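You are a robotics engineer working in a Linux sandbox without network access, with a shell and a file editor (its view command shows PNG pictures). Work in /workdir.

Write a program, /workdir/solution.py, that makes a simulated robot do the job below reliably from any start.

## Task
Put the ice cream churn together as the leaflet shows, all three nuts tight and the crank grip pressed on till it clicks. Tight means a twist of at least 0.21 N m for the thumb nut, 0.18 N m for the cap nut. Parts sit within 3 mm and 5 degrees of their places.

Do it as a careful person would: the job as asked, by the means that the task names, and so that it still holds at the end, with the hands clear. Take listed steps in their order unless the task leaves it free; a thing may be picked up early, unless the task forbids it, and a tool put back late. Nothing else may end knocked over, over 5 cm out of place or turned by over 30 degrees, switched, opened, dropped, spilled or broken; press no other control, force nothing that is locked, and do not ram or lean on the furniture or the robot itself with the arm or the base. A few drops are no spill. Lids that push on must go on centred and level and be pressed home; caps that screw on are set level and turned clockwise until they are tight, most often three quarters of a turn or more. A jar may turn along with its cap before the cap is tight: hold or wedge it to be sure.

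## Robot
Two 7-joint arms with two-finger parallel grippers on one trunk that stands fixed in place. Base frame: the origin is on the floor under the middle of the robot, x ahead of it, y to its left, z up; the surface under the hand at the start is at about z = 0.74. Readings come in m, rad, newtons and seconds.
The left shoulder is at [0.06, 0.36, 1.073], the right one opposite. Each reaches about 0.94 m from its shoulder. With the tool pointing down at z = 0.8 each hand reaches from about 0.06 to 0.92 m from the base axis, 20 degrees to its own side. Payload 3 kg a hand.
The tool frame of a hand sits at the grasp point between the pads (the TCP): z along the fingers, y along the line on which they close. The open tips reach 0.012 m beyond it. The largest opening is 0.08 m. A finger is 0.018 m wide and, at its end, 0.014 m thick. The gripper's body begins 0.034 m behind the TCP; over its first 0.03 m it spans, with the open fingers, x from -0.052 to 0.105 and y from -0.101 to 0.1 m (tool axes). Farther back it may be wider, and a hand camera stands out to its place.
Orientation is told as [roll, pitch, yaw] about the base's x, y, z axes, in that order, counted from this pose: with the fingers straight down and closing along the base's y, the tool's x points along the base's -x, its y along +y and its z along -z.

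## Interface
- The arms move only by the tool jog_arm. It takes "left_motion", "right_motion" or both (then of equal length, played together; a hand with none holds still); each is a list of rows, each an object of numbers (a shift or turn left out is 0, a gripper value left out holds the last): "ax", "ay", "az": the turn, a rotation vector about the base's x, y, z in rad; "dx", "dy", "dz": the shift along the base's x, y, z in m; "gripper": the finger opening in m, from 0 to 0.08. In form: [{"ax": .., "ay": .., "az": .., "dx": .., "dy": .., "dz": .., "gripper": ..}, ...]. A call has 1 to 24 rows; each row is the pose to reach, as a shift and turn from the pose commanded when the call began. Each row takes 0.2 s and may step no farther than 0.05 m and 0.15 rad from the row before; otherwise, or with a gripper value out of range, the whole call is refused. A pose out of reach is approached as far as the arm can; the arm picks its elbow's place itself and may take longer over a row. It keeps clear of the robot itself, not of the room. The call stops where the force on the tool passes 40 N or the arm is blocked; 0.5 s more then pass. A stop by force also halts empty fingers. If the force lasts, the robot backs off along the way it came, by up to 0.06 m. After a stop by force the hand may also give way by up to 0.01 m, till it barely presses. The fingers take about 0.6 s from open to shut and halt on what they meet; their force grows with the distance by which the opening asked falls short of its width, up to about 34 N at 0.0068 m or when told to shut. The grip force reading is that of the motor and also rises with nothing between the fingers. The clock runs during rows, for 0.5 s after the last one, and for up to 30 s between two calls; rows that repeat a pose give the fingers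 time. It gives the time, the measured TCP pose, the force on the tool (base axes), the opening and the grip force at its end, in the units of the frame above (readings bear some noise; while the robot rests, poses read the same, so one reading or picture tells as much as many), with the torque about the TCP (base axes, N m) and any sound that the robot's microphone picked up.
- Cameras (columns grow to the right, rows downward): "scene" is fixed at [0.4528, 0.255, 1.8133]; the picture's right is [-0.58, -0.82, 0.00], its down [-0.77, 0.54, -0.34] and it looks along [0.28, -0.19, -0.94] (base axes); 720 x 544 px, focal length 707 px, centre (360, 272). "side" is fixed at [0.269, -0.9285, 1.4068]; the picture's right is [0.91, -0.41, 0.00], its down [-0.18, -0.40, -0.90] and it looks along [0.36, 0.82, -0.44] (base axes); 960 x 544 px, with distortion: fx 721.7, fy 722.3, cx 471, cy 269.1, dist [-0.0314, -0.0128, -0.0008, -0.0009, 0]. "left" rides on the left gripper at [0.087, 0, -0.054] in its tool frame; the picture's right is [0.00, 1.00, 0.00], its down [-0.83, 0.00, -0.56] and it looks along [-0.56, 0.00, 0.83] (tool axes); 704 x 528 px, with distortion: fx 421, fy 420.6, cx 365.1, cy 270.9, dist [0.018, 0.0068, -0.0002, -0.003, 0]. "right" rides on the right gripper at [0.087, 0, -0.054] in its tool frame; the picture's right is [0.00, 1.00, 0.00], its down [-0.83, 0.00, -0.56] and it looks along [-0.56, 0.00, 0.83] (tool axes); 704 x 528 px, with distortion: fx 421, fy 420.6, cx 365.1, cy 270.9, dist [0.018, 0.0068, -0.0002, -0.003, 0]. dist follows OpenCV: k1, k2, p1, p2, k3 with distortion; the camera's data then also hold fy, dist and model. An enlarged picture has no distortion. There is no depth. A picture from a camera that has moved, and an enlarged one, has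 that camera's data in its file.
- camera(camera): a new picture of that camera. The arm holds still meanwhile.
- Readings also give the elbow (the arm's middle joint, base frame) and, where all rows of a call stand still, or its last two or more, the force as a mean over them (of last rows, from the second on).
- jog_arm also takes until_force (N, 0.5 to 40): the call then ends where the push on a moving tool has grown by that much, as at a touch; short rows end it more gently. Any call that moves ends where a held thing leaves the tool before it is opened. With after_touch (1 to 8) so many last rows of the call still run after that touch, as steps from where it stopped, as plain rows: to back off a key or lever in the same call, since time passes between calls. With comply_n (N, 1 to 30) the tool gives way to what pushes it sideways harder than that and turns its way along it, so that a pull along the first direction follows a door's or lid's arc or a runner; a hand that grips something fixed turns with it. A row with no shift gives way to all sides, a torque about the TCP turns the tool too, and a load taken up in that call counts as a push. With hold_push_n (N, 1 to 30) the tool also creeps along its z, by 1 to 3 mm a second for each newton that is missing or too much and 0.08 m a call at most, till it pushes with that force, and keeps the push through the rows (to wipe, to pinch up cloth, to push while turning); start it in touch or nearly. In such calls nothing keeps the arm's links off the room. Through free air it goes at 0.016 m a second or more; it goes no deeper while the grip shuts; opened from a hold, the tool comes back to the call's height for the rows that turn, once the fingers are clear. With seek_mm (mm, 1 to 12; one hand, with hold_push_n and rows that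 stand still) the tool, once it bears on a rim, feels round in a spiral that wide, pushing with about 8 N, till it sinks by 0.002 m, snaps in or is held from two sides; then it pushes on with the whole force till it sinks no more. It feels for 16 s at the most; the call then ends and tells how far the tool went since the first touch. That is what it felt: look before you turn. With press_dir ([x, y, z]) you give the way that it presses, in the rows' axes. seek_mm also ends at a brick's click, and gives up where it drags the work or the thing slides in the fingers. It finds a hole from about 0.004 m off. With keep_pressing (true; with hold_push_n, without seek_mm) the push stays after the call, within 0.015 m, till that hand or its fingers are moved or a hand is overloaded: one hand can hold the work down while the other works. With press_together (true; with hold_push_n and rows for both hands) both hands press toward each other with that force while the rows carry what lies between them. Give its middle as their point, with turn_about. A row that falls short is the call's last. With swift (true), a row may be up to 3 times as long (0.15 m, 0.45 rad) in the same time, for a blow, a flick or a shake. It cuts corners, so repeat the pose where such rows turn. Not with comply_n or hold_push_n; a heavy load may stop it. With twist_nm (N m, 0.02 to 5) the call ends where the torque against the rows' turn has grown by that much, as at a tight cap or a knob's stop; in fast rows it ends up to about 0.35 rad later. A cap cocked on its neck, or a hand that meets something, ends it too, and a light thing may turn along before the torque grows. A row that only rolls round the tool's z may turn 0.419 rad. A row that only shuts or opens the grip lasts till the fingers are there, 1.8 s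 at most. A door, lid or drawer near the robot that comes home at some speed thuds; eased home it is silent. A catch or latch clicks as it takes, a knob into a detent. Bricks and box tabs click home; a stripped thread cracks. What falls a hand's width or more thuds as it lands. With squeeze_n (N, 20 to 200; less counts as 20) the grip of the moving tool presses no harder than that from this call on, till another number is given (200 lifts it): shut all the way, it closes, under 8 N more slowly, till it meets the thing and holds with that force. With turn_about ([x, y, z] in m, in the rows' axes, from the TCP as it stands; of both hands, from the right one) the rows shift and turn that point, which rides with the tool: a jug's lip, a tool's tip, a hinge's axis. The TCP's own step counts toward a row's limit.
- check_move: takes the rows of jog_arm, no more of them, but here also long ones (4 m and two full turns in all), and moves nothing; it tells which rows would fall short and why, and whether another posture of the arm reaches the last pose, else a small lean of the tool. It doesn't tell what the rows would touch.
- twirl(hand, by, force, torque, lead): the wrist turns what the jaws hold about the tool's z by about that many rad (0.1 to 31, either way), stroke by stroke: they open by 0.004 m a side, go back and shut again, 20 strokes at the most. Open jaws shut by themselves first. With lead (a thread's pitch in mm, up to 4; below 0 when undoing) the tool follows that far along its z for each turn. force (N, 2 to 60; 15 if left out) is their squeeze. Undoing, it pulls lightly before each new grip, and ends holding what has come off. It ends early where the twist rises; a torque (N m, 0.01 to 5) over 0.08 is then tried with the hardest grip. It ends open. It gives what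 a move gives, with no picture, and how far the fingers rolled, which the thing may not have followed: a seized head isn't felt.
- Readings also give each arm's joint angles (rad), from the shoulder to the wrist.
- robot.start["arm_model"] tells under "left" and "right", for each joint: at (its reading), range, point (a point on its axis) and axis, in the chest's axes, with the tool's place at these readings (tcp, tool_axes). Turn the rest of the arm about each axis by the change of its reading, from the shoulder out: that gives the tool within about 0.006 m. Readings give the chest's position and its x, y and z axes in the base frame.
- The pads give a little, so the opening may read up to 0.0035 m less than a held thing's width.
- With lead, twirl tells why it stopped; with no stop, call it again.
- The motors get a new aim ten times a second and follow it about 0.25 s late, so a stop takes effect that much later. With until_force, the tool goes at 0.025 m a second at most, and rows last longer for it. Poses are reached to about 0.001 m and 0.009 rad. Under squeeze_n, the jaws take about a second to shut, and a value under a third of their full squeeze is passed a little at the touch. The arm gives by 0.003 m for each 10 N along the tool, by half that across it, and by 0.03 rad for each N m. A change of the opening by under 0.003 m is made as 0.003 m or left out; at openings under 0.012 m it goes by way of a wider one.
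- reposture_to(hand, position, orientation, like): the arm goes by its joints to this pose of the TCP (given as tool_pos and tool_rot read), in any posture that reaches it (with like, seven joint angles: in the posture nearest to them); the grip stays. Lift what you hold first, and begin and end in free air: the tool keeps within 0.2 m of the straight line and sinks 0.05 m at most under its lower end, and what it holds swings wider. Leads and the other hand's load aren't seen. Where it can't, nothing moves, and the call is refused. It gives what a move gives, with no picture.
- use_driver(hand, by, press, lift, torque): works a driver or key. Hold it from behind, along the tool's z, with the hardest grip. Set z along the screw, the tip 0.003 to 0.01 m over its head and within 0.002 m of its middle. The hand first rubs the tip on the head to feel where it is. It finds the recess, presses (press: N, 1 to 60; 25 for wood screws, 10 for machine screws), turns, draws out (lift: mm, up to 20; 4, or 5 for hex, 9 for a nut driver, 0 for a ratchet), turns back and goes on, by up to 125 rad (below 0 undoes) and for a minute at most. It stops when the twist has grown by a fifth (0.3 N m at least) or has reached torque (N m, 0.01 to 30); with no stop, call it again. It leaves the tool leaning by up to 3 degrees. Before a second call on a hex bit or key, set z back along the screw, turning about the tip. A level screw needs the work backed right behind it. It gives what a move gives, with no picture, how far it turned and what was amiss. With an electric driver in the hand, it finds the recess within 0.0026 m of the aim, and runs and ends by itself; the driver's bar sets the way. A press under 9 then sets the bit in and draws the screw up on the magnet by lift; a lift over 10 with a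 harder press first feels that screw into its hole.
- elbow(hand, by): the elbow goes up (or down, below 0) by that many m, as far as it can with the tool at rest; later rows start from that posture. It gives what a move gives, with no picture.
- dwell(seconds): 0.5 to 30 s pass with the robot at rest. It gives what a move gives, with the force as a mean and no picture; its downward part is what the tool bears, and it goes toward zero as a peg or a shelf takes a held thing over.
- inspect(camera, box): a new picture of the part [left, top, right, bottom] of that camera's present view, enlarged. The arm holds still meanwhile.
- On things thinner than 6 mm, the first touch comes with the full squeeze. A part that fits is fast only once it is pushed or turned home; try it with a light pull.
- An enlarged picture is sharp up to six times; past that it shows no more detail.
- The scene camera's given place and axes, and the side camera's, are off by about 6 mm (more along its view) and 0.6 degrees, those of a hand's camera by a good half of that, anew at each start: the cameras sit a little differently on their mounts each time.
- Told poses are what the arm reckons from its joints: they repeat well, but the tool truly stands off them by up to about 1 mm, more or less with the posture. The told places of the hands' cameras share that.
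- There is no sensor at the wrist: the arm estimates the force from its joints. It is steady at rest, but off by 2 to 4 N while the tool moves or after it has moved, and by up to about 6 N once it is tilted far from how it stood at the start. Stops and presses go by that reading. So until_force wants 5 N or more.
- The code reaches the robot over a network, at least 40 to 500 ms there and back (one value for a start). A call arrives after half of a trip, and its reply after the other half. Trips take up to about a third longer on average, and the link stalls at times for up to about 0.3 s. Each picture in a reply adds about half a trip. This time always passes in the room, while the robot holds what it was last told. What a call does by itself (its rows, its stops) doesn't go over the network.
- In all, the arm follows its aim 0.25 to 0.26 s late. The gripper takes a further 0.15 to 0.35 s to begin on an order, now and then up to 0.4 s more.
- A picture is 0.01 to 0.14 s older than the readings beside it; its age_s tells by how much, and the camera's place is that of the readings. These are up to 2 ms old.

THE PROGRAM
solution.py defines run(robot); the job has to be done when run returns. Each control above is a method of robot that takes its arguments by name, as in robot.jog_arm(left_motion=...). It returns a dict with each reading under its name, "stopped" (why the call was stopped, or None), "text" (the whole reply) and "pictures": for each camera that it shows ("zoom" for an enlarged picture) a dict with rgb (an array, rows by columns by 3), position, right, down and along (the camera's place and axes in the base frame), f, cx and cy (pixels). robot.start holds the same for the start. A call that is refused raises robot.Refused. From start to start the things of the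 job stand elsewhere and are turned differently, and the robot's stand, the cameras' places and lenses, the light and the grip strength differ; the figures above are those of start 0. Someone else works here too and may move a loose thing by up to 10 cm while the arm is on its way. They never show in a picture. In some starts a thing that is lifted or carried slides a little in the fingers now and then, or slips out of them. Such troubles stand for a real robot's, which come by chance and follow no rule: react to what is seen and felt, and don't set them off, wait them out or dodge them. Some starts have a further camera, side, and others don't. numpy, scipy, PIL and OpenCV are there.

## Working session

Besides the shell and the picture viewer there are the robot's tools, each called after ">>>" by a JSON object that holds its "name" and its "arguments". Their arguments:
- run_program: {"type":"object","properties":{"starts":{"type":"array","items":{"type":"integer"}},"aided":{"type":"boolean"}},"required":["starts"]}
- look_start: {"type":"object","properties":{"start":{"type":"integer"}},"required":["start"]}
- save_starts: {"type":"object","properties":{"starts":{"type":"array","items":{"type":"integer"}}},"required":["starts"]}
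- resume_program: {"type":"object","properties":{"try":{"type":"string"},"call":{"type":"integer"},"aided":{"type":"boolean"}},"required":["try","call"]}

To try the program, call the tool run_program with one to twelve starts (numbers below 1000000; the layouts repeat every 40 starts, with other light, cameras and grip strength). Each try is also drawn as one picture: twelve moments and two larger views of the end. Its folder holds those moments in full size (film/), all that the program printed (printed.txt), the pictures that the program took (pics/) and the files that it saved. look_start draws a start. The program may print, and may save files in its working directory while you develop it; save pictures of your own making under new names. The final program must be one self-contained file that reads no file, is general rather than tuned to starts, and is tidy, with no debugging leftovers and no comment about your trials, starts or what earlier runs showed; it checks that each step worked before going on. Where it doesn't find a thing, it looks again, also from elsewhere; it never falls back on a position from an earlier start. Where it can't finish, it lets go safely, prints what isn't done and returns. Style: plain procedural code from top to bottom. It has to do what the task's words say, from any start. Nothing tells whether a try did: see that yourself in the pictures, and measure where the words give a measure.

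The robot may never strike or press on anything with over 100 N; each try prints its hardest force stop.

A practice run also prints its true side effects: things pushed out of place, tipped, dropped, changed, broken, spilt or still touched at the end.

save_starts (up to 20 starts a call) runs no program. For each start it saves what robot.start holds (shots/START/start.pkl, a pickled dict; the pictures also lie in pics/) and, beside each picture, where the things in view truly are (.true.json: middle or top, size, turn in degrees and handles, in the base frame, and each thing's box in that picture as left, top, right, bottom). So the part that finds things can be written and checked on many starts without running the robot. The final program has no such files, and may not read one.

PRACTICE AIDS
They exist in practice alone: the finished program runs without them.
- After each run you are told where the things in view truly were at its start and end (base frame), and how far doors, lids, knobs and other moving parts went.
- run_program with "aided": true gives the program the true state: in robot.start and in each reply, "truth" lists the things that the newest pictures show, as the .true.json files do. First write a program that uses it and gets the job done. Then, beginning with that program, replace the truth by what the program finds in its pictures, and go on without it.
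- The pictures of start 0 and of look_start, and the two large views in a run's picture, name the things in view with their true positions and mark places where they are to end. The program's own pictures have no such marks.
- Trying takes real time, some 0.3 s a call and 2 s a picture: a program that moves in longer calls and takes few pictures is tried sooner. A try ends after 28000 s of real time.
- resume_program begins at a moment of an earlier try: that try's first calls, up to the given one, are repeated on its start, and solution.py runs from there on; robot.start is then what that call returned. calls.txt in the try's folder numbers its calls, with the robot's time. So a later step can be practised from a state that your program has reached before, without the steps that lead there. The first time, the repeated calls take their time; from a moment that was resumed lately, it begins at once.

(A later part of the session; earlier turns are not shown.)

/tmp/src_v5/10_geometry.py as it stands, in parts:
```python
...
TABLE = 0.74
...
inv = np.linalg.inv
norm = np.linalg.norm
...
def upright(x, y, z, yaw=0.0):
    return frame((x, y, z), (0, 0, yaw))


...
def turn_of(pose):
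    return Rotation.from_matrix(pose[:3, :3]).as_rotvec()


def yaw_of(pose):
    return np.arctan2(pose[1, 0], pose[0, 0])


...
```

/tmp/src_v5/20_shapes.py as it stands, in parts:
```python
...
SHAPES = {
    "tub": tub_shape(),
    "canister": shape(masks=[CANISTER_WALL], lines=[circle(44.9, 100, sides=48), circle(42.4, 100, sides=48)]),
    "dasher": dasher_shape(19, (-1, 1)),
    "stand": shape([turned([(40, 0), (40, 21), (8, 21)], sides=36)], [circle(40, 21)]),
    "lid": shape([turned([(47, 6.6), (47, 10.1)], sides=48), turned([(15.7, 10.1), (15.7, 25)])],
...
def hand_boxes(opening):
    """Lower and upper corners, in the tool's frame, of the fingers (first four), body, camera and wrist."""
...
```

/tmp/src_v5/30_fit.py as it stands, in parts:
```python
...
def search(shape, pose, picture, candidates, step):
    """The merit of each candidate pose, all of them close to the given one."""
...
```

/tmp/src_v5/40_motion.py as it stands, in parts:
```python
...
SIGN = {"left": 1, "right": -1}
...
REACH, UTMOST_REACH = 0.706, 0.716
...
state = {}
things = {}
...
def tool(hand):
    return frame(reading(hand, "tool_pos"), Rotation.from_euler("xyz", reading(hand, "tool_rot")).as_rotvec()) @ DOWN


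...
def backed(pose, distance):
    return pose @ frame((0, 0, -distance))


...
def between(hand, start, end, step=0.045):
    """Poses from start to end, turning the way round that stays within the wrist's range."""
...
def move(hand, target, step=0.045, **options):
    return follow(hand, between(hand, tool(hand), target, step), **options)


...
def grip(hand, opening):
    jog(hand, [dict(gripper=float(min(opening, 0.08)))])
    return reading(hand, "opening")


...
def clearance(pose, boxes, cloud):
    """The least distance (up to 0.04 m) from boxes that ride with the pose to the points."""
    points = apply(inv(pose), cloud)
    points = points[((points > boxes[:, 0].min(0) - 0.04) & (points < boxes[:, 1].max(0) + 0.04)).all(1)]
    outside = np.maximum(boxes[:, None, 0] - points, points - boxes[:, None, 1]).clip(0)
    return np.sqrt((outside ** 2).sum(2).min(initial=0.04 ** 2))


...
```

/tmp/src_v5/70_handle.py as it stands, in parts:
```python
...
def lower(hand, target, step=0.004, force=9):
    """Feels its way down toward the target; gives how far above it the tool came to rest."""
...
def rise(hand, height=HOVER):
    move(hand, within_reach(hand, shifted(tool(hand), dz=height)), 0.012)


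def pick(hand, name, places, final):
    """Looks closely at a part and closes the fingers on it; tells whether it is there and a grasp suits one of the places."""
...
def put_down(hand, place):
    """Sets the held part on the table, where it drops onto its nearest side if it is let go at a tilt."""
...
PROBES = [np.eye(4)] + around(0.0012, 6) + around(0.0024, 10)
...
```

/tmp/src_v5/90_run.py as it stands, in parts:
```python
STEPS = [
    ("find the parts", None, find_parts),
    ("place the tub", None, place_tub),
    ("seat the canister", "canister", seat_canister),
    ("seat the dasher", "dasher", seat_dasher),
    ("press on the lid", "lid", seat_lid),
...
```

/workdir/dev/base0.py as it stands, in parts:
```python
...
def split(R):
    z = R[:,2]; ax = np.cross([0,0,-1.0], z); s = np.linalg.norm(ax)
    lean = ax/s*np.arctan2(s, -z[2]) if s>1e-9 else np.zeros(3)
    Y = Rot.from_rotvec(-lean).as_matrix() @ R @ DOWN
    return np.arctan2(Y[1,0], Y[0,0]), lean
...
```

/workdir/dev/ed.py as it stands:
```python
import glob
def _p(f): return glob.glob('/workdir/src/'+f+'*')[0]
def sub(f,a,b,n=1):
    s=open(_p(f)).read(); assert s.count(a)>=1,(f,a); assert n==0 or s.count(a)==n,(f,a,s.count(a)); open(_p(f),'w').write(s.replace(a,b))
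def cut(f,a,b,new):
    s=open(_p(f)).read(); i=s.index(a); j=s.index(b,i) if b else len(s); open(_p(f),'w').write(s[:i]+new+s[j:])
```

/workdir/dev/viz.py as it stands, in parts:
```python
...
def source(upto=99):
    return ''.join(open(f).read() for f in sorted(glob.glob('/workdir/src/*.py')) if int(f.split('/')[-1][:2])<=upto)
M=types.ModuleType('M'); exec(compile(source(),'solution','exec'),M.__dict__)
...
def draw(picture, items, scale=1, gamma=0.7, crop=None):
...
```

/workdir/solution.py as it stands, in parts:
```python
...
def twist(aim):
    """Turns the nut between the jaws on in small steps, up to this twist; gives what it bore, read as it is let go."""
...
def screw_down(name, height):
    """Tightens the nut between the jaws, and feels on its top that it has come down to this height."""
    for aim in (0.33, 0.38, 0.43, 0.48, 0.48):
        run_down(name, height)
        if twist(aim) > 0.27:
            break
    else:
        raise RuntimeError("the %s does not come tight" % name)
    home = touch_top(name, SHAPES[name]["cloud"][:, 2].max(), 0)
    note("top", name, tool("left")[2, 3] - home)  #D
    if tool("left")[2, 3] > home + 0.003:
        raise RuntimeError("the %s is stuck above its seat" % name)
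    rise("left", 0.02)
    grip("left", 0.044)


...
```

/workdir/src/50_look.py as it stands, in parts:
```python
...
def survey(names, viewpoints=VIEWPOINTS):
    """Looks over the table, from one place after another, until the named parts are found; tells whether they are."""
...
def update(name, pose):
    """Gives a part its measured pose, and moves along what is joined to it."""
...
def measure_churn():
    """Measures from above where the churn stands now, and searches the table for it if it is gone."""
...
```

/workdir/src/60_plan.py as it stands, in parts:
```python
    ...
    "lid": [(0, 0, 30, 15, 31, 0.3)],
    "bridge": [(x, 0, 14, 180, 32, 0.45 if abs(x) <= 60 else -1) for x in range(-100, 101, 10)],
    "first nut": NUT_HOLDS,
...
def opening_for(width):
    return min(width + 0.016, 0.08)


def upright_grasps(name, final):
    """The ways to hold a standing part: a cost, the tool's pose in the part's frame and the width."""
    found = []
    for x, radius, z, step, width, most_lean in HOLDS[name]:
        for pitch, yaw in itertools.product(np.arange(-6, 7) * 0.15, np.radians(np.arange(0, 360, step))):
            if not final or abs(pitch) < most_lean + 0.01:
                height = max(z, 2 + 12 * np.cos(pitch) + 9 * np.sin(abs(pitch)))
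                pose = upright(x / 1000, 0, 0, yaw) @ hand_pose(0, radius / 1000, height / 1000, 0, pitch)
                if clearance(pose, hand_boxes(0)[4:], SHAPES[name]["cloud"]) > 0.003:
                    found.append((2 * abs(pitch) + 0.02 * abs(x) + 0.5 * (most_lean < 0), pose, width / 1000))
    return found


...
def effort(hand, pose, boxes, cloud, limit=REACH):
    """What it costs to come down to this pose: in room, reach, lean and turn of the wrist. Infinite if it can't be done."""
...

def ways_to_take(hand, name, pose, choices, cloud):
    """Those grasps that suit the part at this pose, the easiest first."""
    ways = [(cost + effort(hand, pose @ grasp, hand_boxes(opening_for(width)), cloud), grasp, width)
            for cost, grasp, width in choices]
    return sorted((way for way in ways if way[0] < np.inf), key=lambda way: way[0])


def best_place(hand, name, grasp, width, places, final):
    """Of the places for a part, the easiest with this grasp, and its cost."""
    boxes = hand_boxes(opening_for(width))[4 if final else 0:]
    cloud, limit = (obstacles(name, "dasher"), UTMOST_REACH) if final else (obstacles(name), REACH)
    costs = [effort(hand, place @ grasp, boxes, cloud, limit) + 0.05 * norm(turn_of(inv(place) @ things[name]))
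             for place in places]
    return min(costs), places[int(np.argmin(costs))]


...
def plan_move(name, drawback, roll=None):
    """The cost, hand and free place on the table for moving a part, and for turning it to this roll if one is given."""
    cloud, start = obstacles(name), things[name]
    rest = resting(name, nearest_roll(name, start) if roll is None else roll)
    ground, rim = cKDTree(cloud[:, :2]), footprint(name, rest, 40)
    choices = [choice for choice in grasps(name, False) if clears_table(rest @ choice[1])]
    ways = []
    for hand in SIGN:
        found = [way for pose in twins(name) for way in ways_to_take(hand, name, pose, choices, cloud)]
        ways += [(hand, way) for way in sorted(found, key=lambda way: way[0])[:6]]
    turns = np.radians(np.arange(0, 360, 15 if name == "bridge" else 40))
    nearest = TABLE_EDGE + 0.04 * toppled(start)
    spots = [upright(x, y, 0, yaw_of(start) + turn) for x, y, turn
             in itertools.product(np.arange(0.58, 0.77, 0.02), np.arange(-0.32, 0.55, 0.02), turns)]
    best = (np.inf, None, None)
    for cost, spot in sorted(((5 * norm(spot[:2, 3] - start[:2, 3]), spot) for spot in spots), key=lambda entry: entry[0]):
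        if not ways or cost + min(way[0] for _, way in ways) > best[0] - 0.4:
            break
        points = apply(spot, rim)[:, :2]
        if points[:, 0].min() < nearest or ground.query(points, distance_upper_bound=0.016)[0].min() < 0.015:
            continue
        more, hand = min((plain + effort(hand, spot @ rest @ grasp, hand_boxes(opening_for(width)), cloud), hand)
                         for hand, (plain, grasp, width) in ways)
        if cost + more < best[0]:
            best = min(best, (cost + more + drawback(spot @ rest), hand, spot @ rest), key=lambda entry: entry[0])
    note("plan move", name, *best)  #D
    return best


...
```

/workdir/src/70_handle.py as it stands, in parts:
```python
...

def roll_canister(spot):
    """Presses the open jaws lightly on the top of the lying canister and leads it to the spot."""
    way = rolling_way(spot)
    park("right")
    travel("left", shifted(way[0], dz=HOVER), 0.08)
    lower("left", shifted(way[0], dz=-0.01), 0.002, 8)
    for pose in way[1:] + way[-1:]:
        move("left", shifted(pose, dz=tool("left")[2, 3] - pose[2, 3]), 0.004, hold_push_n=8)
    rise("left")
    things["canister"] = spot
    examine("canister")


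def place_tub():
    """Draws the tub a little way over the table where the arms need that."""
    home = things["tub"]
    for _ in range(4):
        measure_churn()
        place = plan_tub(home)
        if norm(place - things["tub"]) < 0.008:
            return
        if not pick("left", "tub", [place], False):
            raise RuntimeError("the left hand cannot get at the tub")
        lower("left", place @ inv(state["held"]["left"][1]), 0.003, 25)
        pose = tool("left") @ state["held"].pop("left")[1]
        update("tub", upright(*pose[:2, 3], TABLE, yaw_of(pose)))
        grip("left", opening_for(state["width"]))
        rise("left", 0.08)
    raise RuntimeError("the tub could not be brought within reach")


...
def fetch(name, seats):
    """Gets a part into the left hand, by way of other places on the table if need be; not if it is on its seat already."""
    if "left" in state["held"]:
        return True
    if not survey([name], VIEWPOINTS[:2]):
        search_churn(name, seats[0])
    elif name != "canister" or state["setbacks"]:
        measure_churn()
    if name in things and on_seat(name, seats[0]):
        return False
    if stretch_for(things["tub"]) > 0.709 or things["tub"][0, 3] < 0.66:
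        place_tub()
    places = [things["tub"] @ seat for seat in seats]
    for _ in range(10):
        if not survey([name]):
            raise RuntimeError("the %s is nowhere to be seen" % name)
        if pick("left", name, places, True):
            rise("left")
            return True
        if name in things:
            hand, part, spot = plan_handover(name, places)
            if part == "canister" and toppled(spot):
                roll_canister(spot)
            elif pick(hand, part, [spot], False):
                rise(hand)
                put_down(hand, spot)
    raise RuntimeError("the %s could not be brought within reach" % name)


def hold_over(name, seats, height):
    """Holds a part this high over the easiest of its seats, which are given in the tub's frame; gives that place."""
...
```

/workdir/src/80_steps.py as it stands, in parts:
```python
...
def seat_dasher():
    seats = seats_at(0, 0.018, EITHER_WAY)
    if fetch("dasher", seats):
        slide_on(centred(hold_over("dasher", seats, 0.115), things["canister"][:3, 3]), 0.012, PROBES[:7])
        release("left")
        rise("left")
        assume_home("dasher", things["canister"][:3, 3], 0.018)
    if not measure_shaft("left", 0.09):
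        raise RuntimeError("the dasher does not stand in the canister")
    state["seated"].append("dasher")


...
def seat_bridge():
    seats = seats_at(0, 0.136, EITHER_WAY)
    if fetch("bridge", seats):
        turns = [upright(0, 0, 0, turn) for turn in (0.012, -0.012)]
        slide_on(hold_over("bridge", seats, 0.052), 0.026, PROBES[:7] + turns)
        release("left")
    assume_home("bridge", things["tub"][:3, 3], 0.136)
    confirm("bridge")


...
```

```bash
cd /workdir; sed -n '/== lay on the bridge/,/== tighten the first/p' runs/053_start100/printed.txt | grep -v near | cut -c1-190 | head -40; cat > dev/res_bridge.py <<'E'

_run3=run
def _setup():
    survey(["tub","bridge","crank","first nut","second nut","cap nut","grip"])
    measure_churn()
    for n,z in(("canister",.014),("dasher",.018),("lid",.1075)):
        things[n]=things["tub"]@upright(0,0,z); state["seated"].append(n)
    things["stand"]=upright(.854,.357,TABLE); state["back"]=.92
STEPS[:]=[("setup",None,_setup),STEPS[5]]
def run(robot):
    robot.jog_arm(left_motion=[dict(dz=.04),dict(dz=.08),dict(dz=.12)])
    st=robot.jog_arm(left_motion=[dict(dz=0)]); robot.start.update({k:v for k,v in st.items() if k!='pictures'})
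    robot.start['pictures']={h:robot.camera(camera=h)['pictures'][h] for h in SIGN}
    _run3(robot)
E
dev/mk dev/res_bridge.py
```

```text
160 t290 == lay on the bridge 
163 t293 close tub 0.63 [699.3 143.4 740.0 y-83.9 t0.0] off=(-0.2 -0.1 -0.0) all=0.63  ERR(2.3 0.4 -0.0) 0.1
163 t293 plan move bridge 3.07 right [720.0 -60.0 740.0 y-46.2 t0.0]  ERR(-60.0 -19.0 0.0) -45.2
167 t307 close bridge 0.76 [778.0 -41.3 740.0 y178.6 t0.0] off=(-2.3 -4.2 -0.0) all=0.76  ERR(-2.0 -0.3 -0.0) -0.4
170 t310 close bridge 0.77 [778.5 -41.1 740.0 y178.6 t0.0] off=(0.5 0.1 -0.0) all=0.77  ERR(-1.5 -0.1 -0.0) -0.4
173 t313 close bridge 0.72 [777.6 -40.8 740.0 y178.8 t0.0] off=(-0.9 0.3 -0.0) all=0.72  ERR(-2.4 0.2 -0.0) -0.2
176 t316 close bridge 0.72 [778.1 -40.9 740.0 y178.8 t0.0] off=(0.5 -0.0 -0.0) all=0.72  ERR(-1.9 0.1 -0.0) -0.2
180 t323 pick bridge 0.0317 [778.1 -40.9 740.0 y178.8 t0.0] hand=right cost=1.51 lean=0.15 x=-0.0200  ERR(-1.9 0.1 -0.0) -0.2
184 t334 held bridge 0.90 [717.5 -56.9 758.8 y-46.0 t0.3] off=(-3.4 -0.0 1.6) turn=(0.5 5.3 -0.8)  ERR(-0.5 1.1 -1.2) -0.0
194 t354 close bridge 0.65 [720.2 -60.4 740.0 y-46.5 t0.0] off=(-0.4 -0.4 0.0) all=0.65  ERR(-0.8 0.6 0.0) -0.5
200 t363 pick bridge 0.0319 [720.2 -60.4 740.0 y-46.5 t0.0] hand=left cost=0.24 lean=0.0000 x=-0.0100  ERR(-0.8 0.6 0.0) -0.5
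203 t369 held bridge 0.84 [698.5 139.6 923.7 y-83.6 t0.2] off=(-1.9 -0.4 1.7) turn=(1.8 3.6 -3.2)  ERR(-0.5 -3.4 -4.3) 0.4
204 t369 track tub 0.66 [697.1 140.3 740.0 y-83.1 t0.0] off=(-2.2 -3.2 -0.0)  ERR(0.1 -2.7 -0.0) 0.9
208 t377 slide bridge [699.4 143.2 900.3 y-83.9 t0.2] short=0.0244 force=(0.7 0.3 1.7)  ERR(0.4 0.2 -26.7) 0.1
212 t383 slide bridge [699.4 142.4 900.0 y-83.9 t0.1] short=0.0241 force=(0.7 0.1 -0.1)  ERR(0.4 -0.6 -27.0) 0.1
218 t390 slide bridge [700.9 142.5 900.2 y-83.5 t0.2] short=0.0242 force=(-0.9 2.8 2.5)  ERR(1.9 -0.5 -26.8) 0.5
224 t398 slide bridge [699.9 143.6 900.3 y-84.0 t0.0] short=0.0243 force=(0.7 -0.2 0.5)  ERR(0.9 0.6 -26.7) 0.0
230 t405 slide bridge [699.0 144.8 900.4 y-84.0 t0.1] short=0.0244 force=(-1.2 2.1 -0.1)  ERR(0.0 1.8 -26.6) -0.0
236 t412 slide bridge [698.3 143.3 899.9 y-84.0 t0.3] short=0.0240 force=(0.2 2.7 2.0)  ERR(-0.7 0.3 -27.1) 0.0
242 t419 slide bridge [698.4 142.9 899.7 y-84.1 t0.4] short=0.0238 force=(-0.3 -0.2 1.0)  ERR(-0.6 -0.1 -27.3) -0.1
248 t426 slide bridge [698.8 143.7 900.1 y-83.5 t0.2] short=0.0241 force=(0.6 2.7 1.4)  ERR(-0.2 0.7 -26.9) 0.5
254 t433 slide bridge [699.3 143.3 900.1 y-84.4 t0.2] short=0.0241 force=(-0.6 1.0 0.3)  ERR(0.3 0.3 -26.9) -0.4
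Setback while trying to lay on the bridge: the bridge does not go to its place
256 t435 == lay on the bridge 
258 t436 held bridge 0.86 [699.0 141.8 925.5 y-84.0 t0.4] off=(0.1 -0.0 -0.1) turn=(-4.3 9.8 1.6)  ERR(0.0 -3.2 -4.5) 0.0
259 t436 track tub 0.64 [697.1 140.2 740.0 y-83.1 t0.0] off=(-2.1 -3.2 -0.0)  ERR(0.1 -2.8 -0.0) 0.9
266 t448 slide bridge [699.7 143.6 900.2 y-83.6 t0.2] short=0.0242 force=(1.1 -0.1 0.8)  ERR(0.7 -1.4 -29.8) 0.4
272 t455 slide bridge [699.1 141.7 899.5 y-84.1 t0.2] short=0.0235 force=(-0.6 -0.6 0.0)  ERR(0.1 -3.3 -30.5) -0.1
278 t462 slide bridge [700.9 142.8 900.4 y-83.9 t0.3] short=0.0243 force=(-0.3 0.6 1.7)  ERR(1.9 -2.2 -29.6) 0.1
284 t469 slide bridge [701.0 144.0 900.5 y-84.0 t0.2] short=0.0245 force=(-1.3 2.8 -1.3)  ERR(2.0 -1.0 -29.5) -0.0
288 t475 slide bridge [698.8 144.1 900.3 y-84.0 t0.1] short=0.0243 force=(1.4 0.5 1.3)  ERR(-0.2 -0.9 -29.7) -0.0
294 t482 slide bridge [698.7 143.7 900.1 y-83.5 t0.2] short=0.0241 force=(-0.9 0.1 1.7)  ERR(-0.3 -1.3 -29.9) 0.5
299 t491 slide bridge [697.8 141.9 882.8 y-84.0 t0.2] short=0.0068 force=(0.5 -0.6 -0.5)  ERR(-1.2 -3.1 -47.2) -0.0
306 t501 slide bridge [699.6 144.2 874.1 y-83.1 t0.2] short=-0.0019 force=(-5.1 -0.3 2.3)  ERR(0.6 -0.8 -55.9) 0.9
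309 t505 confirm bridge 0.67 [700.2 147.4 876.0 y-83.3 t0.0] off=(0.9 4.0 -0.0)  ERR(0.2 1.4 -0.0) -0.3
309 t505 == tighten the first thumb nut 
1911 solution.py
```

>>> {"name": "resume_program", "arguments": {"try": "052_start101", "call": 122, "aided": true}}

```text
start 101: the program ran to its end; ended at 363 s after 57 calls; force stops 0; side effects: none; picture: runs/054_start101/film.png
truly, at the start (base frame, m): churn tub middle [0.785, 0.145, 0.821], turned -78.0 degrees; churn canister middle [0.606, 0.312, 0.79], turned -82.0 degrees; dasher middle [0.854, 0.357, 0.82], turned -87.0 degrees; canister lid middle [0.707, 0.508, 0.753], turned -80.0 degrees; churn bridge middle [0.749, -0.029, 0.746], turned 10.0 degrees; churn crank middle [0.858, -0.126, 0.758], turned -128.0 degrees; thumb nut middle [0.592, -0.064, 0.747], turned -66.0 degrees; thumb nut middle [0.671, -0.105, 0.747], turned -104.0 degrees; cap nut middle [0.78, -0.13, 0.75], turned -69.0 degrees; crank grip middle [0.691, -0.189, 0.763], turned -74.0 degrees
truly, at the end (base frame, m): churn tub middle [0.762, 0.155, 0.821], turned -84.0 degrees; churn canister middle [0.761, 0.154, 0.804], turned -166.0 degrees; dasher middle [0.761, 0.155, 0.834], turned -84.0 degrees; canister lid middle [0.762, 0.154, 0.859], turned -134.0 degrees; churn bridge middle [0.762, 0.156, 0.882], turned -84.0 degrees; churn crank middle [0.858, -0.126, 0.758], turned -128.0 degrees; thumb nut middle [0.592, -0.064, 0.747], turned -66.0 degrees; thumb nut middle [0.671, -0.105, 0.747], turned -104.0 degrees; cap nut middle [0.78, -0.13, 0.75], turned -69.0 degrees; crank grip middle [0.691, -0.189, 0.763], turned -74.0 degrees; jar lid middle [0.676, -0.705, 0.76], turned -90.0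 degrees
 y-83.9 t0.0] off=(-0.5 1.5 -0.0)  ERR(-0.1 0.0 -0.0) 0.1
The churn is put together.
                                                                                                                                                                                                                                                                                                                                                                                                                                                                                                                                                                                                                                                                                                                                                                                                                                                                                                                                                                                                                                                                                                                                                                                                                                                
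END 4 seated
```

```bash
cd /workdir; grep -v 'near\|find\|^ *$' runs/054_start101/printed.txt | cut -c1-190 | head -40
```

```text
0 t254 == setup 
2 t259 calibrate left 0.75 
7 t269 close tub 0.56 [762.3 155.7 740.0 y-84.4 t0.0] off=(-1.9 2.0 0.0) all=0.56  ERR(0.3 0.7 0.0) -0.4
7 t269 == lay on the bridge 
10 t272 close tub 0.57 [762.4 154.6 740.0 y-83.9 t0.0] off=(0.1 -1.1 0.0) all=0.57  ERR(0.4 -0.4 0.0) 0.1
10 t272 plan move bridge 4.97 left [660.0 -40.0 740.0 y-34.5 t0.0]  ERR(-127.0 -63.0 0.0) -45.5
13 t284 close bridge 0.83 [786.5 23.1 740.0 y10.4 t0.0] off=(0.4 -0.2 -0.0) all=0.83  ERR(-0.5 0.1 -0.0) -0.6
19 t296 pick bridge 0.0319 [786.5 23.1 740.0 y10.4 t0.0] hand=left cost=3.73 lean=0.45 x=-0.10  ERR(-0.5 0.1 -0.0) -0.6
23 t306 held bridge 0.87 [651.8 -34.8 746.5 y-34.6 t8.1] off=(5.2 -0.2 -2.9) turn=(-0.5 147.4 -0.3)  ERR(-8.2 5.2 6.5) 0.4
31 t318 close bridge 0.84 [659.6 -40.5 740.0 y-35.0 t0.0] off=(6.6 -5.4 -0.0) all=0.84  ERR(-1.4 0.5 -0.0) 0.0
37 t330 pick bridge 0.0319 [659.6 -40.5 740.0 y-35.0 t0.0] hand=left cost=-0.24 lean=0.0000 x=0.0000  ERR(-1.4 0.5 -0.0) 0.0
40 t336 held bridge 0.87 [762.1 153.4 927.1 y-83.7 t0.5] off=(-1.1 -0.2 1.5) turn=(-1.5 -5.4 0.0)  ERR(0.1 -0.6 -0.9) -0.7
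41 t336 track tub 0.59 [761.5 154.8 740.0 y-84.7 t0.0] off=(-0.9 0.2 0.0)  ERR(-0.5 -0.2 0.0) -0.7
49 t355 slide bridge [762.3 154.5 874.7 y-83.8 t0.2] short=-0.0013 force=(-0.1 -2.1 2.4)  ERR(0.3 0.5 -53.3) -0.8
52 t358 confirm bridge 0.68 [761.9 156.0 876.0 y-83.9 t0.0] off=(-0.5 1.5 -0.0)  ERR(-0.1 0.0 -0.0) 0.1
The churn is put together.
END 4 seated
```

```bash
cd /workdir; for p in canister dasher lid bridge 'first nut' 'second nut' crank 'cap nut' grip; do echo -n "$p: "; for f in runs/0{27,44,52,53}_*/printed.txt; do echo -n "$(grep -c "slide $p" $f) "; done; echo; done; cat > /tmp/v.py <<'E'
import glob,re,numpy as np
for f in sorted(sum([glob.glob('/workdir/runs/%s_*/printed.txt'%r) for r in('027','044','052','053')],[])):
    L=open(f).read().split('\n'); 
    try: i=next(k for k,l in enumerate(L) if 'slide bridge' in l)
    except StopIteration: continue
    g=lambda l,key:np.array(list(map(float,re.search(key+r'\(([^)]*)\)',l)[1].split())))
    h=[l for l in L[:i] if 'held bridge' in l][-1]; t=[l for l in L[:i] if 'track tub' in l][-1]; c=[l for l in L[:i] if 'close tub' in l][-1]
    n=sum('slide bridge' in l for l in L)
    try: eh,et,ec=g(h,'ERR'),g(t,'ERR'),g(c,'ERR')
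    except Exception: continue
    print(f.split('/')[-2],n,'now',(ec-eh)[:2].round(1),c.split()[-1],'rel',(et-eh)[:2].round(1),t.split()[-1],'held',eh,h.split()[-1],'close',ec[:2])
E
python3 /tmp/v.py
```

```text
canister: 1 1 0 1 2 1 1 1 0 1 2 1 1 2 1 1 1 1 1 6 1 1 1 1 7 1 1 1 1 1 1 1 1 1 1 1 8 1 
dasher: 1 1 0 1 1 1 1 1 0 1 1 1 1 1 1 1 1 1 1 1 1 1 1 1 0 1 1 1 1 1 1 6 1 1 1 1 1 1 
lid: 1 1 0 1 1 1 1 1 0 1 1 1 1 1 1 1 1 2 1 1 1 1 1 1 0 1 1 1 1 1 1 1 1 1 1 1 1 1 
bridge: 1 1 0 1 1 1 1 1 0 1 1 1 1 1 1 1 1 1 2 2 1 1 1 1 0 0 1 1 1 1 1 1 1 1 4 4 17 1 
first nut: 1 1 0 1 1 1 1 1 0 1 1 1 1 1 1 1 1 1 1 1 1 1 5 1 0 0 1 1 1 1 1 1 5 1 1 1 1 1 
second nut: 1 1 0 1 1 1 1 1 0 1 1 1 1 1 1 1 1 1 1 1 1 1 1 1 0 0 1 1 1 1 1 1 1 1 1 1 1 1 
crank: 1 1 0 1 1 1 1 1 0 1 1 1 1 1 1 1 1 1 1 1 1 1 1 1 0 0 1 1 1 1 1 1 1 1 1 1 1 1 
cap nut: 1 1 0 1 1 1 1 1 0 1 1 1 1 1 1 1 1 1 1 1 1 1 1 1 0 0 1 1 1 1 1 1 1 1 1 1 1 1 
grip: 1 1 0 1 1 1 1 1 0 1 1 1 1 1 1 1 0 1 1 1 1 1 1 1 0 0 1 1 0 1 1 1 1 1 1 1 1 1 
027_start40 1 now [0.9 0.2] 0.6 rel [0.1 1.1] -0.3 held [ 0.1 -0.5 -1.1] -0.1 close [ 1.  -0.3]
027_start41 1 now [-0.2  0.7] -0.3 rel [-0.4  0.9] -0.3 held [ 0.4 -1.5  0.2] -0.7 close [ 0.2 -0.8]
027_start43 1 now [ 1.5 -0.3] 0.2 rel [ 0.3 -0.2] 0.2 held [-0.1 -0.9 -0.2] -0.4 close [ 1.4 -1.2]
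027_start44 1 now [ 0.7 -0.9] -0.2 rel [ 0.9 -1. ] 0.7 held [-0.3 -0.5 -0.7] 0.2 close [ 0.4 -1.4]
027_start45 1 now [0.7 1.8] 0.4 rel [0.8 1.8] -0.4 held [ 0.4 -1.5 -1.2] 0.3 close [1.1 0.3]
027_start46 1 now [1.4 1.9] -0.4 rel [-0.1 -1.7] 0.4 held [ 0.6 -1.9 -1.2] -0.2 close [ 2. -0.]
027_start47 1 now [0.6 0.1] 0.3 rel [-0.5 -1.8] 1.1 held [-0.1 -1.1  5. ] 0.5 close [ 0.5 -1. ]
027_start49 1 now [0.8 1.4] -0.3 rel [1.1 0.4] -1.1 held [ 0.5 -0.9  2. ] 0.6 close [1.3 0.5]
027_start50 1 now [1.4 0.4] -0.4 rel [ 0.1 -1. ] 0.1 held [-0.4 -0.3 -2. ] -0.4 close [1.  0.1]
027_start51 1 now [0.9 0.4] -0.0 rel [ 0.4 -0.2] 0.7 held [ 0.5 -0.5 -1.7] 0.1 close [ 1.4 -0.1]
044_start42 1 now [ 1.  -0.8] 0.0 rel [-0.4 -0.8] 0.7 held [-1.1 -0.3 -1.5] -0.4 close [-0.1 -1.1]
044_start52 1 now [1.6 1.6] 0.0 rel [0.5 1.5] -0.8 held [-0.2 -1.5 -1.7] 0.1 close [1.4 0.1]
044_start53 1 now [0.6 0.1] 0.6 rel [ 0.2 -0.5] 1.2 held [-0.4 -0.7 -2.2] 0.0 close [ 0.2 -0.6]
044_start54 1 now [1.6 1. ] 0.4 rel [1.3 1.3] 1.2 held [-0.4 -1.1 -1.8] -0.3 close [ 1.2 -0.1]
044_start55 1 now [0.4 1.1] -0.3 rel [-0.6 -0.5] 0.3 held [-0.9 -1.1 -0.8] -0.6 close [-0.5  0. ]
044_start56 1 now [ 0.9 -0.6] 0.7 rel [ 1.2 -0.2] 0.0 held [-0.3 -0.4 -1.1] -0.3 close [ 0.6 -1. ]
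044_start57 2 now [0.4 0.5] 0.2 rel [ 0.5 -1.3] 1.0 held [ 0.3 -0.1 -0.9] -0.1 close [0.7 0.4]
044_start58 2 now [1.8 3.2] 0.9 rel [-0.5  0.4] 1.2 held [ 0.5 -2.7 -3.2] 0.2 close [2.3 0.5]
044_start59 1 now [-0.5  0.4] 0.9 rel [0.5 0.5] -0.1 held [ 0.4 -0.7 -1.1] -0.0 close [-0.1 -0.3]
044_start60 1 now [ 0.5 -0.9] -0.1 rel [ 0.6 -0.8] -0.9 held [-0.4  0.7 -0.5] 0.1 close [ 0.1 -0.2]
044_start61 1 now [1.  1.6] 0.2 rel [-0.5  0. ] -0.6 held [ 0.1 -1.3 -1.7] -0.5 close [1.1 0.3]
044_start62 1 now [1.1 0.7] -0.1 rel [1.4 0.5] 0.7 held [ 0.2 -0.4 -1.5] 0.3 close [1.3 0.3]
052_start90 1 now [0.8 0.2] -0.4 rel [ 0.1 -0.9] -0.2 held [ 0.  -1.  -0.6] -0.2 close [ 0.8 -0.8]
052_start91 1 now [ 1.1 -0.7] 0.3 rel [ 0.1 -0.7] 0.5 held [-0.3 -0.6 -0.4] 0.2 close [ 0.8 -1.3]
052_start92 1 now [0.7 0.5] -0.3 rel [ 0.6 -0.2] 0.5 held [-0.1 -0.7  0.5] -0.5 close [ 0.6 -0.2]
052_start93 1 now [-0.5 -0.5] -0.3 rel [-0.9 -1. ] 0.5 held [ 0.7 -0.4 -0.5] -0.6 close [ 0.2 -0.9]
052_start94 1 now [1.4 0.3] -0.4 rel [0.3 0.4] -0.3 held [-1. -1. -1.] -0.1 close [ 0.4 -0.7]
052_start95 1 now [ 1.1 -0.3] 0.1 rel [ 1.1 -0.3] -0.7 held [-0.4 -0.1 -2. ] 0.2 close [ 0.7 -0.4]
052_start96 1 now [1.1 0.5] 0.3 rel [ 0.1 -0.1] 1.0 held [ 0.4 -0.8 -2.3] -0.6 close [ 1.5 -0.3]
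052_start97 1 now [ 0.4 -1.4] 0.3 rel [-0.9 -2.3] 1.1 held [-0.1 -0.4 -1.4] 0.4 close [ 0.3 -1.8]
052_start98 4 now [ 1.1 -1.5] -0.1 rel [ 0.1 -2.4] 0.0 held [-0.2  1.5 14.5] 0.2 close [0.9 0. ]
052_start99 4 now [-0.4  2.6] 0.0 rel [0.1 2. ] 0.0 held [ 0.4 -2.3  2.5] 0.1 close [0.  0.3]
053_start100 17 now [2.8 3.8] 0.1 rel [0.6 0.7] 0.9 held [-0.5 -3.4 -4.3] 0.4 close [2.3 0.4]
053_start101 1 now [0.5 0.4] -0.0 rel [-1.1  0.3] -1.2 held [-0.2 -1.  -1.4] 0.2 close [ 0.3 -0.6]
```

```bash
cd /workdir/dev; python3 - <<'E'
from ed import *
sub('80','''0.026, PROBES[:7] + turns)''','''0.026, PROBES[:7] + turns + PROBES[7:])''')
sub('80','''things["canister"][:3, 3]), 0.012, PROBES[:7])''','''things["canister"][:3, 3]), 0.012)''')
sub('60','''    "bridge": [(x, 0, 14, 180, 32, 0.45 if abs(x) <= 60 else -1) for x in range(-100, 101, 10)],''',
'''    "bridge": [(x, 0, 14, 180, 32, 0.45) for x in range(-60, 61, 10)] + [(x, 0, 14, 180, 32, -1) for x in (-102, -85, 85, 102)],''')
sub('60','''                    found.append((2 * abs(pitch) + 0.02 * abs(x) + 0.5 * (most_lean < 0), pose, width / 1000))
''','''                    cost = 2 * abs(pitch) + 0.02 * abs(x) + 0.5 * (most_lean < 0) + 10 * by_its_end(name, pose)
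                    found.append((cost, pose, width / 1000))
''')
sub('60','''def upright_grasps(name, final):''','''def by_its_end(name, grasp):
    """Held so, the bridge would hang down: it can only be drawn over the table."""
    return name == "bridge" and abs(grasp[0, 3]) > 0.08


def upright_grasps(name, final):''')
sub('60','''def ways_to_take(hand, name, pose, choices, cloud):''','''def effort_to_bring(hand, name, grasp, place, boxes, cloud, limit=REACH):
    """What it costs to bring a part to a place with this grasp. If it is drawn, its way has to be clear."""
    cost = effort(hand, place @ grasp, boxes, cloud, limit)
    if cost < np.inf and by_its_end(name, grasp):
        body = np.array([[SHAPES[name]["cloud"].min(0), SHAPES[name]["cloud"].max(0)]])
        room = min(clearance(things[name], body, cloud) - 0.001, 0.005)
        for pose in between(hand, things[name] @ grasp, place @ grasp, 0.015):
            if clearance(pose @ inv(grasp), body, cloud) <= max(room, 0) or clearance(pose, boxes, cloud) < 0.005:
                return np.inf
    return cost


def ways_to_take(hand, name, pose, choices, cloud):''')
sub('60','''    costs = [effort(hand, place @ grasp, boxes, cloud, limit) + 0.05 * norm(turn_of(inv(place) @ things[name]))
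             for place in places]''','''    costs = [effort_to_bring(hand, name, grasp, place, boxes, cloud, limit) + 0.05 * norm(turn_of(inv(place) @ things[name]))
             for place in places]''')
sub('60','''        more, hand = min((plain + effort(hand, spot @ rest @ grasp, hand_boxes(opening_for(width)), cloud), hand)''',
'''        more, hand = min((plain + effort_to_bring(hand, name, grasp, spot @ rest, hand_boxes(opening_for(width)), cloud), hand)''')
sub('70','''def roll_canister(spot):''','''def draw(hand, place):
    """Draws the held part over the table to a place, and lets it go there."""
    name, in_hand = state["held"][hand]
    lower(hand, place @ inv(in_hand), 0.003, 25)
    pose = tool(hand) @ state["held"].pop(hand)[1]
    update(name, upright(*pose[:2, 3], TABLE, yaw_of(pose)))
    grip(hand, opening_for(state["width"]))
    move(hand, backed(tool(hand), 0.08), 0.012)


def roll_canister(spot):''')
cut('70','''        lower("left", place @ inv(state["held"]["left"][1]), 0.003, 25)''','''    raise RuntimeError("the tub could not be brought within reach")''','''        draw("left", place)
''')
sub('70','''            elif pick(hand, part, [spot], False):
                rise(hand)
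                put_down(hand, spot)
''','''            elif pick(hand, part, [spot], False):
                if by_its_end(part, inv(state["held"][hand][1])):
                    draw(hand, spot)
                else:
                    rise(hand)
                    put_down(hand, spot)
''')
E
grep -h 'pick tub' ../runs/0{44,52}*/printed.txt | grep -o 'lean=[0-9.]*' | sort | uniq -c; (timeout 560 python3 test_moved.py bridge 24 2 > /tmp/a.txt &) ; timeout 550 python3 test_moved.py bridge 25 1 v > /tmp/b.txt; sleep 20; cat /tmp/a.txt; grep -v ' [01]s bridge' /tmp/b.txt
```

```text
     11 lean=0.0000
      1 lean=0.15
      3 lean=0.30
3 0 760,13 y7 tub 707,158 23s bridge Lseco0.6(l0.15)>600,-159 r0 Rgrip-0.3(l0.00)>720,-159 r0 Rcap 0.6(l0.00)>760,-199 r0 Rfirs0.8(l0.00)>640,-179 r0 FAIL NONE
17 6 768,2 y5 tub 715,146 12s bridge Lfirs0.4(l0.15)>600,-159 r0 Rcap 0.7(l0.15)>720,-179 r0 Rcran1.8(l0.00 x54)>700,-219 r0 FAIL NONE
4 7 753,25 y5 tub 731,159 13s bridge L15.0(l0.60 x-102)>680,0 r0 0.9(l0.00 x-50)
5 12 753,-19 y-1 tub 735,160 9s bridge L13.3(l0.00 x-102)>680,-59 r0 0.3(l0.00)
7 20 733,5 y-1 tub 698,144 13s bridge Rfirs-0.2(l0.00)>580,-159 r0 Rcran3.1(l0.45 x54)>760,-179 r0 Rcap 0.5(l0.00)>640,-159 r0 FAIL NONE
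8 0 733,-7 y7 tub 707,158 33s bridge Lseco1.0(l0.00)>580,-179 r0 R13.3(l0.15 x-102)>680,-19 r0 1.5(l0.00 x-60)
9 16 762,4 y0 tub 762,144 12s bridge L13.9(l0.45 x-102)>680,-39 r0 1.0(l0.00)
11 18 784,-36 y-6 tub 757,139 6s bridge R15.6(l0.60 x-102)>680,-39 r0 0.6(l0.00 x-40)
14 15 704,56 y-9 tub 730,186 10s bridge L14.0(l0.45 x-102)>700,-19 r0 0.2(l0.00)
17 9 771,57 y-2 tub 762,188 6s bridge R15.0(l0.75 x-102)>680,0 r0 0.6(l0.00)
19 9 748,36 y-2 tub 762,188 11s bridge L13.1(l0.00 x-102)>680,0 r0 0.6(l0.00)
20 0 747,8 y7 tub 707,158 20s bridge Lseco0.5(l0.15)>580,-159 r0 L15.0(l0.60 x-102)>680,-19 r0 1.5(l0.00 x-60)
21 1 748,1 y-9 tub 785,153 7s bridge R4.3(l0.75 x-60)>680,-19 r0 -0.2(l0.00)
22 17 774,-14 y8 tub 751,143 14s bridge R13.5(l0.15 x-102)>680,-19 r0 1.5(l0.00 x-60)
24 21 781,26 y9 tub 765,164 11s bridge L13.4(l0.30 x-102)>660,-19 r0 0.3(l0.00)
bridge 24 of 25
```

```bash
cd /workdir/dev; python3 - <<'E'
from ed import *
sub('80','''        if twist(aim) > 0.27:
            break
''','''        borne = twist(aim)
        if borne > 0.27:
            break
''')
sub('80','''        raise RuntimeError("the %s is stuck above its seat" % name)
''','''        raise RuntimeError("the %s is stuck above its seat" % name)
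    print("The %s is home and bears a twist of %.2f N m." % (name, borne))
''')
import glob
for f in sorted(glob.glob('/workdir/src/*.py')):
    s=open(f).read().rstrip('\n')+'\n'
    if '90_' not in f: s+='\n\n'
    open(f,'w').write(s.lstrip('\n'))
E
cd ..; dev/mk final; python3 -m pyflakes solution.py 2>&1 | head; python3 -m pycodestyle --max-line-length=130 solution.py 2>&1 | head -30; awk 'length>120' solution.py | wc -l; awk 'length>130{print FILENAME":"FNR": "length}' src/*.py; grep -n '#' solution.py | cut -c1-150; python3 - <<'E'
import ast,re
s=open('/workdir/solution.py').read(); t=ast.parse(s)
names=[n.name for n in t.body if isinstance(n,ast.FunctionDef)]+[x.id for n in t.body if isinstance(n,ast.Assign) for tg in n.targets for x in ast.walk(tg) if isinstance(x,ast.Name)]
print([n for n in names if len(re.findall(r'\b'+n+r'\b',s))<2])
for f in t.body:
    if isinstance(f,ast.FunctionDef):
        st={x.id for x in ast.walk(f) if isinstance(x,ast.Name) and isinstance(x.ctx,ast.Store)}|{a.arg for a in f.args.args}
        ld={x.id for x in ast.walk(f) if isinstance(x,ast.Name) and isinstance(x.ctx,ast.Load)}
        if st-ld-{'_'}: print(f.name,st-ld-{'_'})
        if st&set(names): print('shadow',f.name,st&set(names))
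E
```

```text
1841 solution.py
python3.13: No module named pyflakes
python3.13: No module named pycodestyle
36
src/50_look.py:211: 133
src/50_look.py:215: 132
src/70_handle.py:39: 134
src/80_steps.py:220: 133
14:# ---------------------------------------------------------------- frames
62:# ---------------------------------------------------------------- shapes of the parts (given in mm)
63:# A part's frame has its origin under its middle, z up and x along its length.
164:# The details that tell which way round a toppled part lies.
192:# ---------------------------------------------------------------- fitting shapes to pictures
359:# ---------------------------------------------------------------- finding parts on the table
369:# For each part: its colour, points on it that show this colour, the turn after which it looks the same
370:# (0 if it is round) and the step in which its turn is tried. Larger parts come first.
383:# The angles, in degrees about its x, by which a part that has fallen may lie rolled over.
520:# ---------------------------------------------------------------- moving the arms
642:# ---------------------------------------------------------------- keeping clear
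719:# ---------------------------------------------------------------- looking
884:# How far, in shift and tilt, a part that has dropped into the churn may be off its seat.
934:# ---------------------------------------------------------------- choosing grasps
936:# Where the pads take a part, in mm: the x of an upright axis, their distance from it, their height, the step
937:# in degrees by which the hand may turn round that axis, and the part's width there. Last comes how far the
938:# hand may lean if it is to put the part on the churn; below 0, the hold serves only to move it on the table.
952:# Where they take a toppled part: the x and z of the spot, the width there and the axis along which they close.
1218:# ---------------------------------------------------------------- taking and putting down
1427:# ---------------------------------------------------------------- the steps of the leaflet
[]
shadow edges {'shape'}
shadow search {'shape'}
shadow nearest_edges {'shape'}
shadow refine {'shape'}
shadow fit {'shape'}
shadow find {'around'}
churn_in_place {'pose'}
ways_to_take {'name'}
shadow plan_move {'spots'}
```

```bash
cd /workdir; awk 'length>120{print substr(FILENAME,5,2)":"FNR": "$0}' src/*.py | grep -v '#D$'
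```

```text
20:82: CAP_NUT = [circle(8.5, 0), circle(12.8, 0.6, lobes=0.95), circle(12.8, 17.2, lobes=0.95), circle(8, 20.2), circle(3, 21)]
20:94:     "bridge": shape([[oblong(112, 16, z, cut=6) for z in (0.5, 12)]], [oblong(112, 16, 12, cut=6)] + BRIDGE_HOLES["lines"]),
20:99:     "grip": shape([turned([(10.4, 0), (10.4, 16)]), turned([(9.8, 8), (12.9, 30.5), (12, 41.6), (9.6, 44.5), (6.5, 46)])]),
20:122:                      [(-53, -28, -100), (-30, 28, -45)], [(23, -17, -90), (94, 17, -34)], [(94, -17, -90), (108, 17, -46)],
30:150:             change = np.linalg.solve((lever.T * weight) @ lever + np.eye(6), (lever.T * weight) @ miss - motion / spread)
35:104:             leaning = fit(SHAPES[name], pose, view, (0.006, 0.006, 0, 0.1, 0.1, 0.2), 0.003, upright(*middle_of(name, pose)))[0]
35:117:     """Searches the table in a picture, or only near a spot, for a part that rests with this roll; gives a pose and a score."""
40:166:         room = min([0.025] + [clearance(pose, boxes, cloud) - 0.002 for pose in (start, target) if pose[2, 3] > height - 0.01])
50:19:     shot = send("inspect", camera=hand, box=[int(edge) for edge in np.r_[middle - half, middle + half]])["pictures"]["zoom"]
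50:87:     """Looks from close above, past what stands in the way, at what has been taken for a part; tells whether it is that."""
50:95:         view = seen_past(dict(lens, camera=target @ MOUNT, centre=np.array([lens["cx"], lens["cy"]]), blockers=[]), name)
50:105:     return toppled(pose) and any(norm(apply(pose, (0, 0, 0.09)) - failed[:3, 3]) < 0.06 for failed in state["failed poses"])
50:184:                 spread=(0.002, 0.002, 0.002, 0.03, 0.03, 0.1)) for turn in np.radians(np.arange(0, max(period, 1), turn_step))]
50:211:         pose, score = fit(edges_shown, shifted(things[name], dz=-drop), picture, (0, 0, 0.004, 0, 0.3, 0), basis=pads, spread=spread)
50:215:         by_holes, holes_score = fit(BRIDGE_HOLES, pose, picture, (0.006, 0, 0, 0, 0, 0), 0.0005, spread=(0.002, 0.0002, 0, 0, 0, 0))
60:12:     "bridge": [(x, 0, 14, 180, 32, 0.45) for x in range(-60, 61, 10)] + [(x, 0, 14, 180, 32, -1) for x in (-102, -85, 85, 102)],
60:81:     return [things[name] @ upright(0, 0, 0, turn) for turn in np.arange(6 if things[name][2, 2] < -0.9 else 1) * np.pi / 3]
60:90:     """What it costs to come down to this pose: in room, reach, lean and turn of the wrist. Infinite if it can't be done."""
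60:129:     costs = [effort_to_bring(hand, name, grasp, place, boxes, cloud, limit) + 0.05 * norm(turn_of(inv(place) @ things[name]))
60:168:     for cost, spot in sorted(((5 * norm(spot[:2, 3] - start[:2, 3]), spot) for spot in spots), key=lambda entry: entry[0]):
60:174:         more, hand = min((plain + effort_to_bring(hand, name, grasp, spot @ rest, hand_boxes(opening_for(width)), cloud), hand)
60:183:     """The poses of the left hand, astride the lying canister, that roll it to the spot and turn it there; none if it can't."""
60:205:     return next((option for option in options if norm(option[2] - start) > 0.01 and rolling_way(option[2])), (np.inf, None, None))
60:209:     """How to move or turn a part so that the left hand can take it to the churn; failing that, how to make room round it."""
60:214:         wanted = [choice for choice in grasps(name, True) if best_place("left", name, *choice[1:], seats, True)[0] < np.inf]
60:217:         rolls = [goal + short * (1 if goal else np.sign(roll)) for short in (0, 0.1, 0.2, 0.3) if short < 0.25 or name != "grip"]
60:234:         _, hand, spot = plan_move(other, lambda spot: 0 if body.query(spot[:3, 3])[0] > 0.15 and spot[1, 3] < -0.1 else np.inf)
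60:256:         ways = [(hand, way) for hand in SIGN for way in ways_to_take(hand, name, things[name], grasps(name, False), cloud)]
70:17:     """Looks closely at a part and closes the fingers on it; tells whether it is there and a grasp suits one of the places."""
70:120:     """Gets a part into the left hand, by way of other places on the table if need be; not if it is on its seat already."""
70:164:     return [upright(radius * np.cos(angle), radius * np.sin(angle), 0) for angle in np.arange(count) * 2 * np.pi / count]
80:191:         fits = [fit(SHAPES["crank"], guess, picture, (0.002, 0.002, 0, 0, droop, 0.25), spread=spread) for guess in guesses]
80:220:         target = hand_pose(*apply(things["crank"], (PIN_X, 0, height)), wrap(yaw_of(things["crank"]) + angle / 2, np.pi) - angle / 2)
80:237:         place = centred(place, on_axis(0.16)) @ upright(0, 0, 0, wrap(yaw_of(things["dasher"]) - yaw_of(place), np.pi / 2))
80:283:         send("reposture_to", hand="right", position=[0.54, -0.3, 1.03], orientation=[0, 0, 0], like=[0.1, 0, 0, 2.2, 0, 0.9, 0.1])
90:19:     """Frees the hands after a setback. The part in work stays in the left hand for one more try, or is searched anew."""
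```

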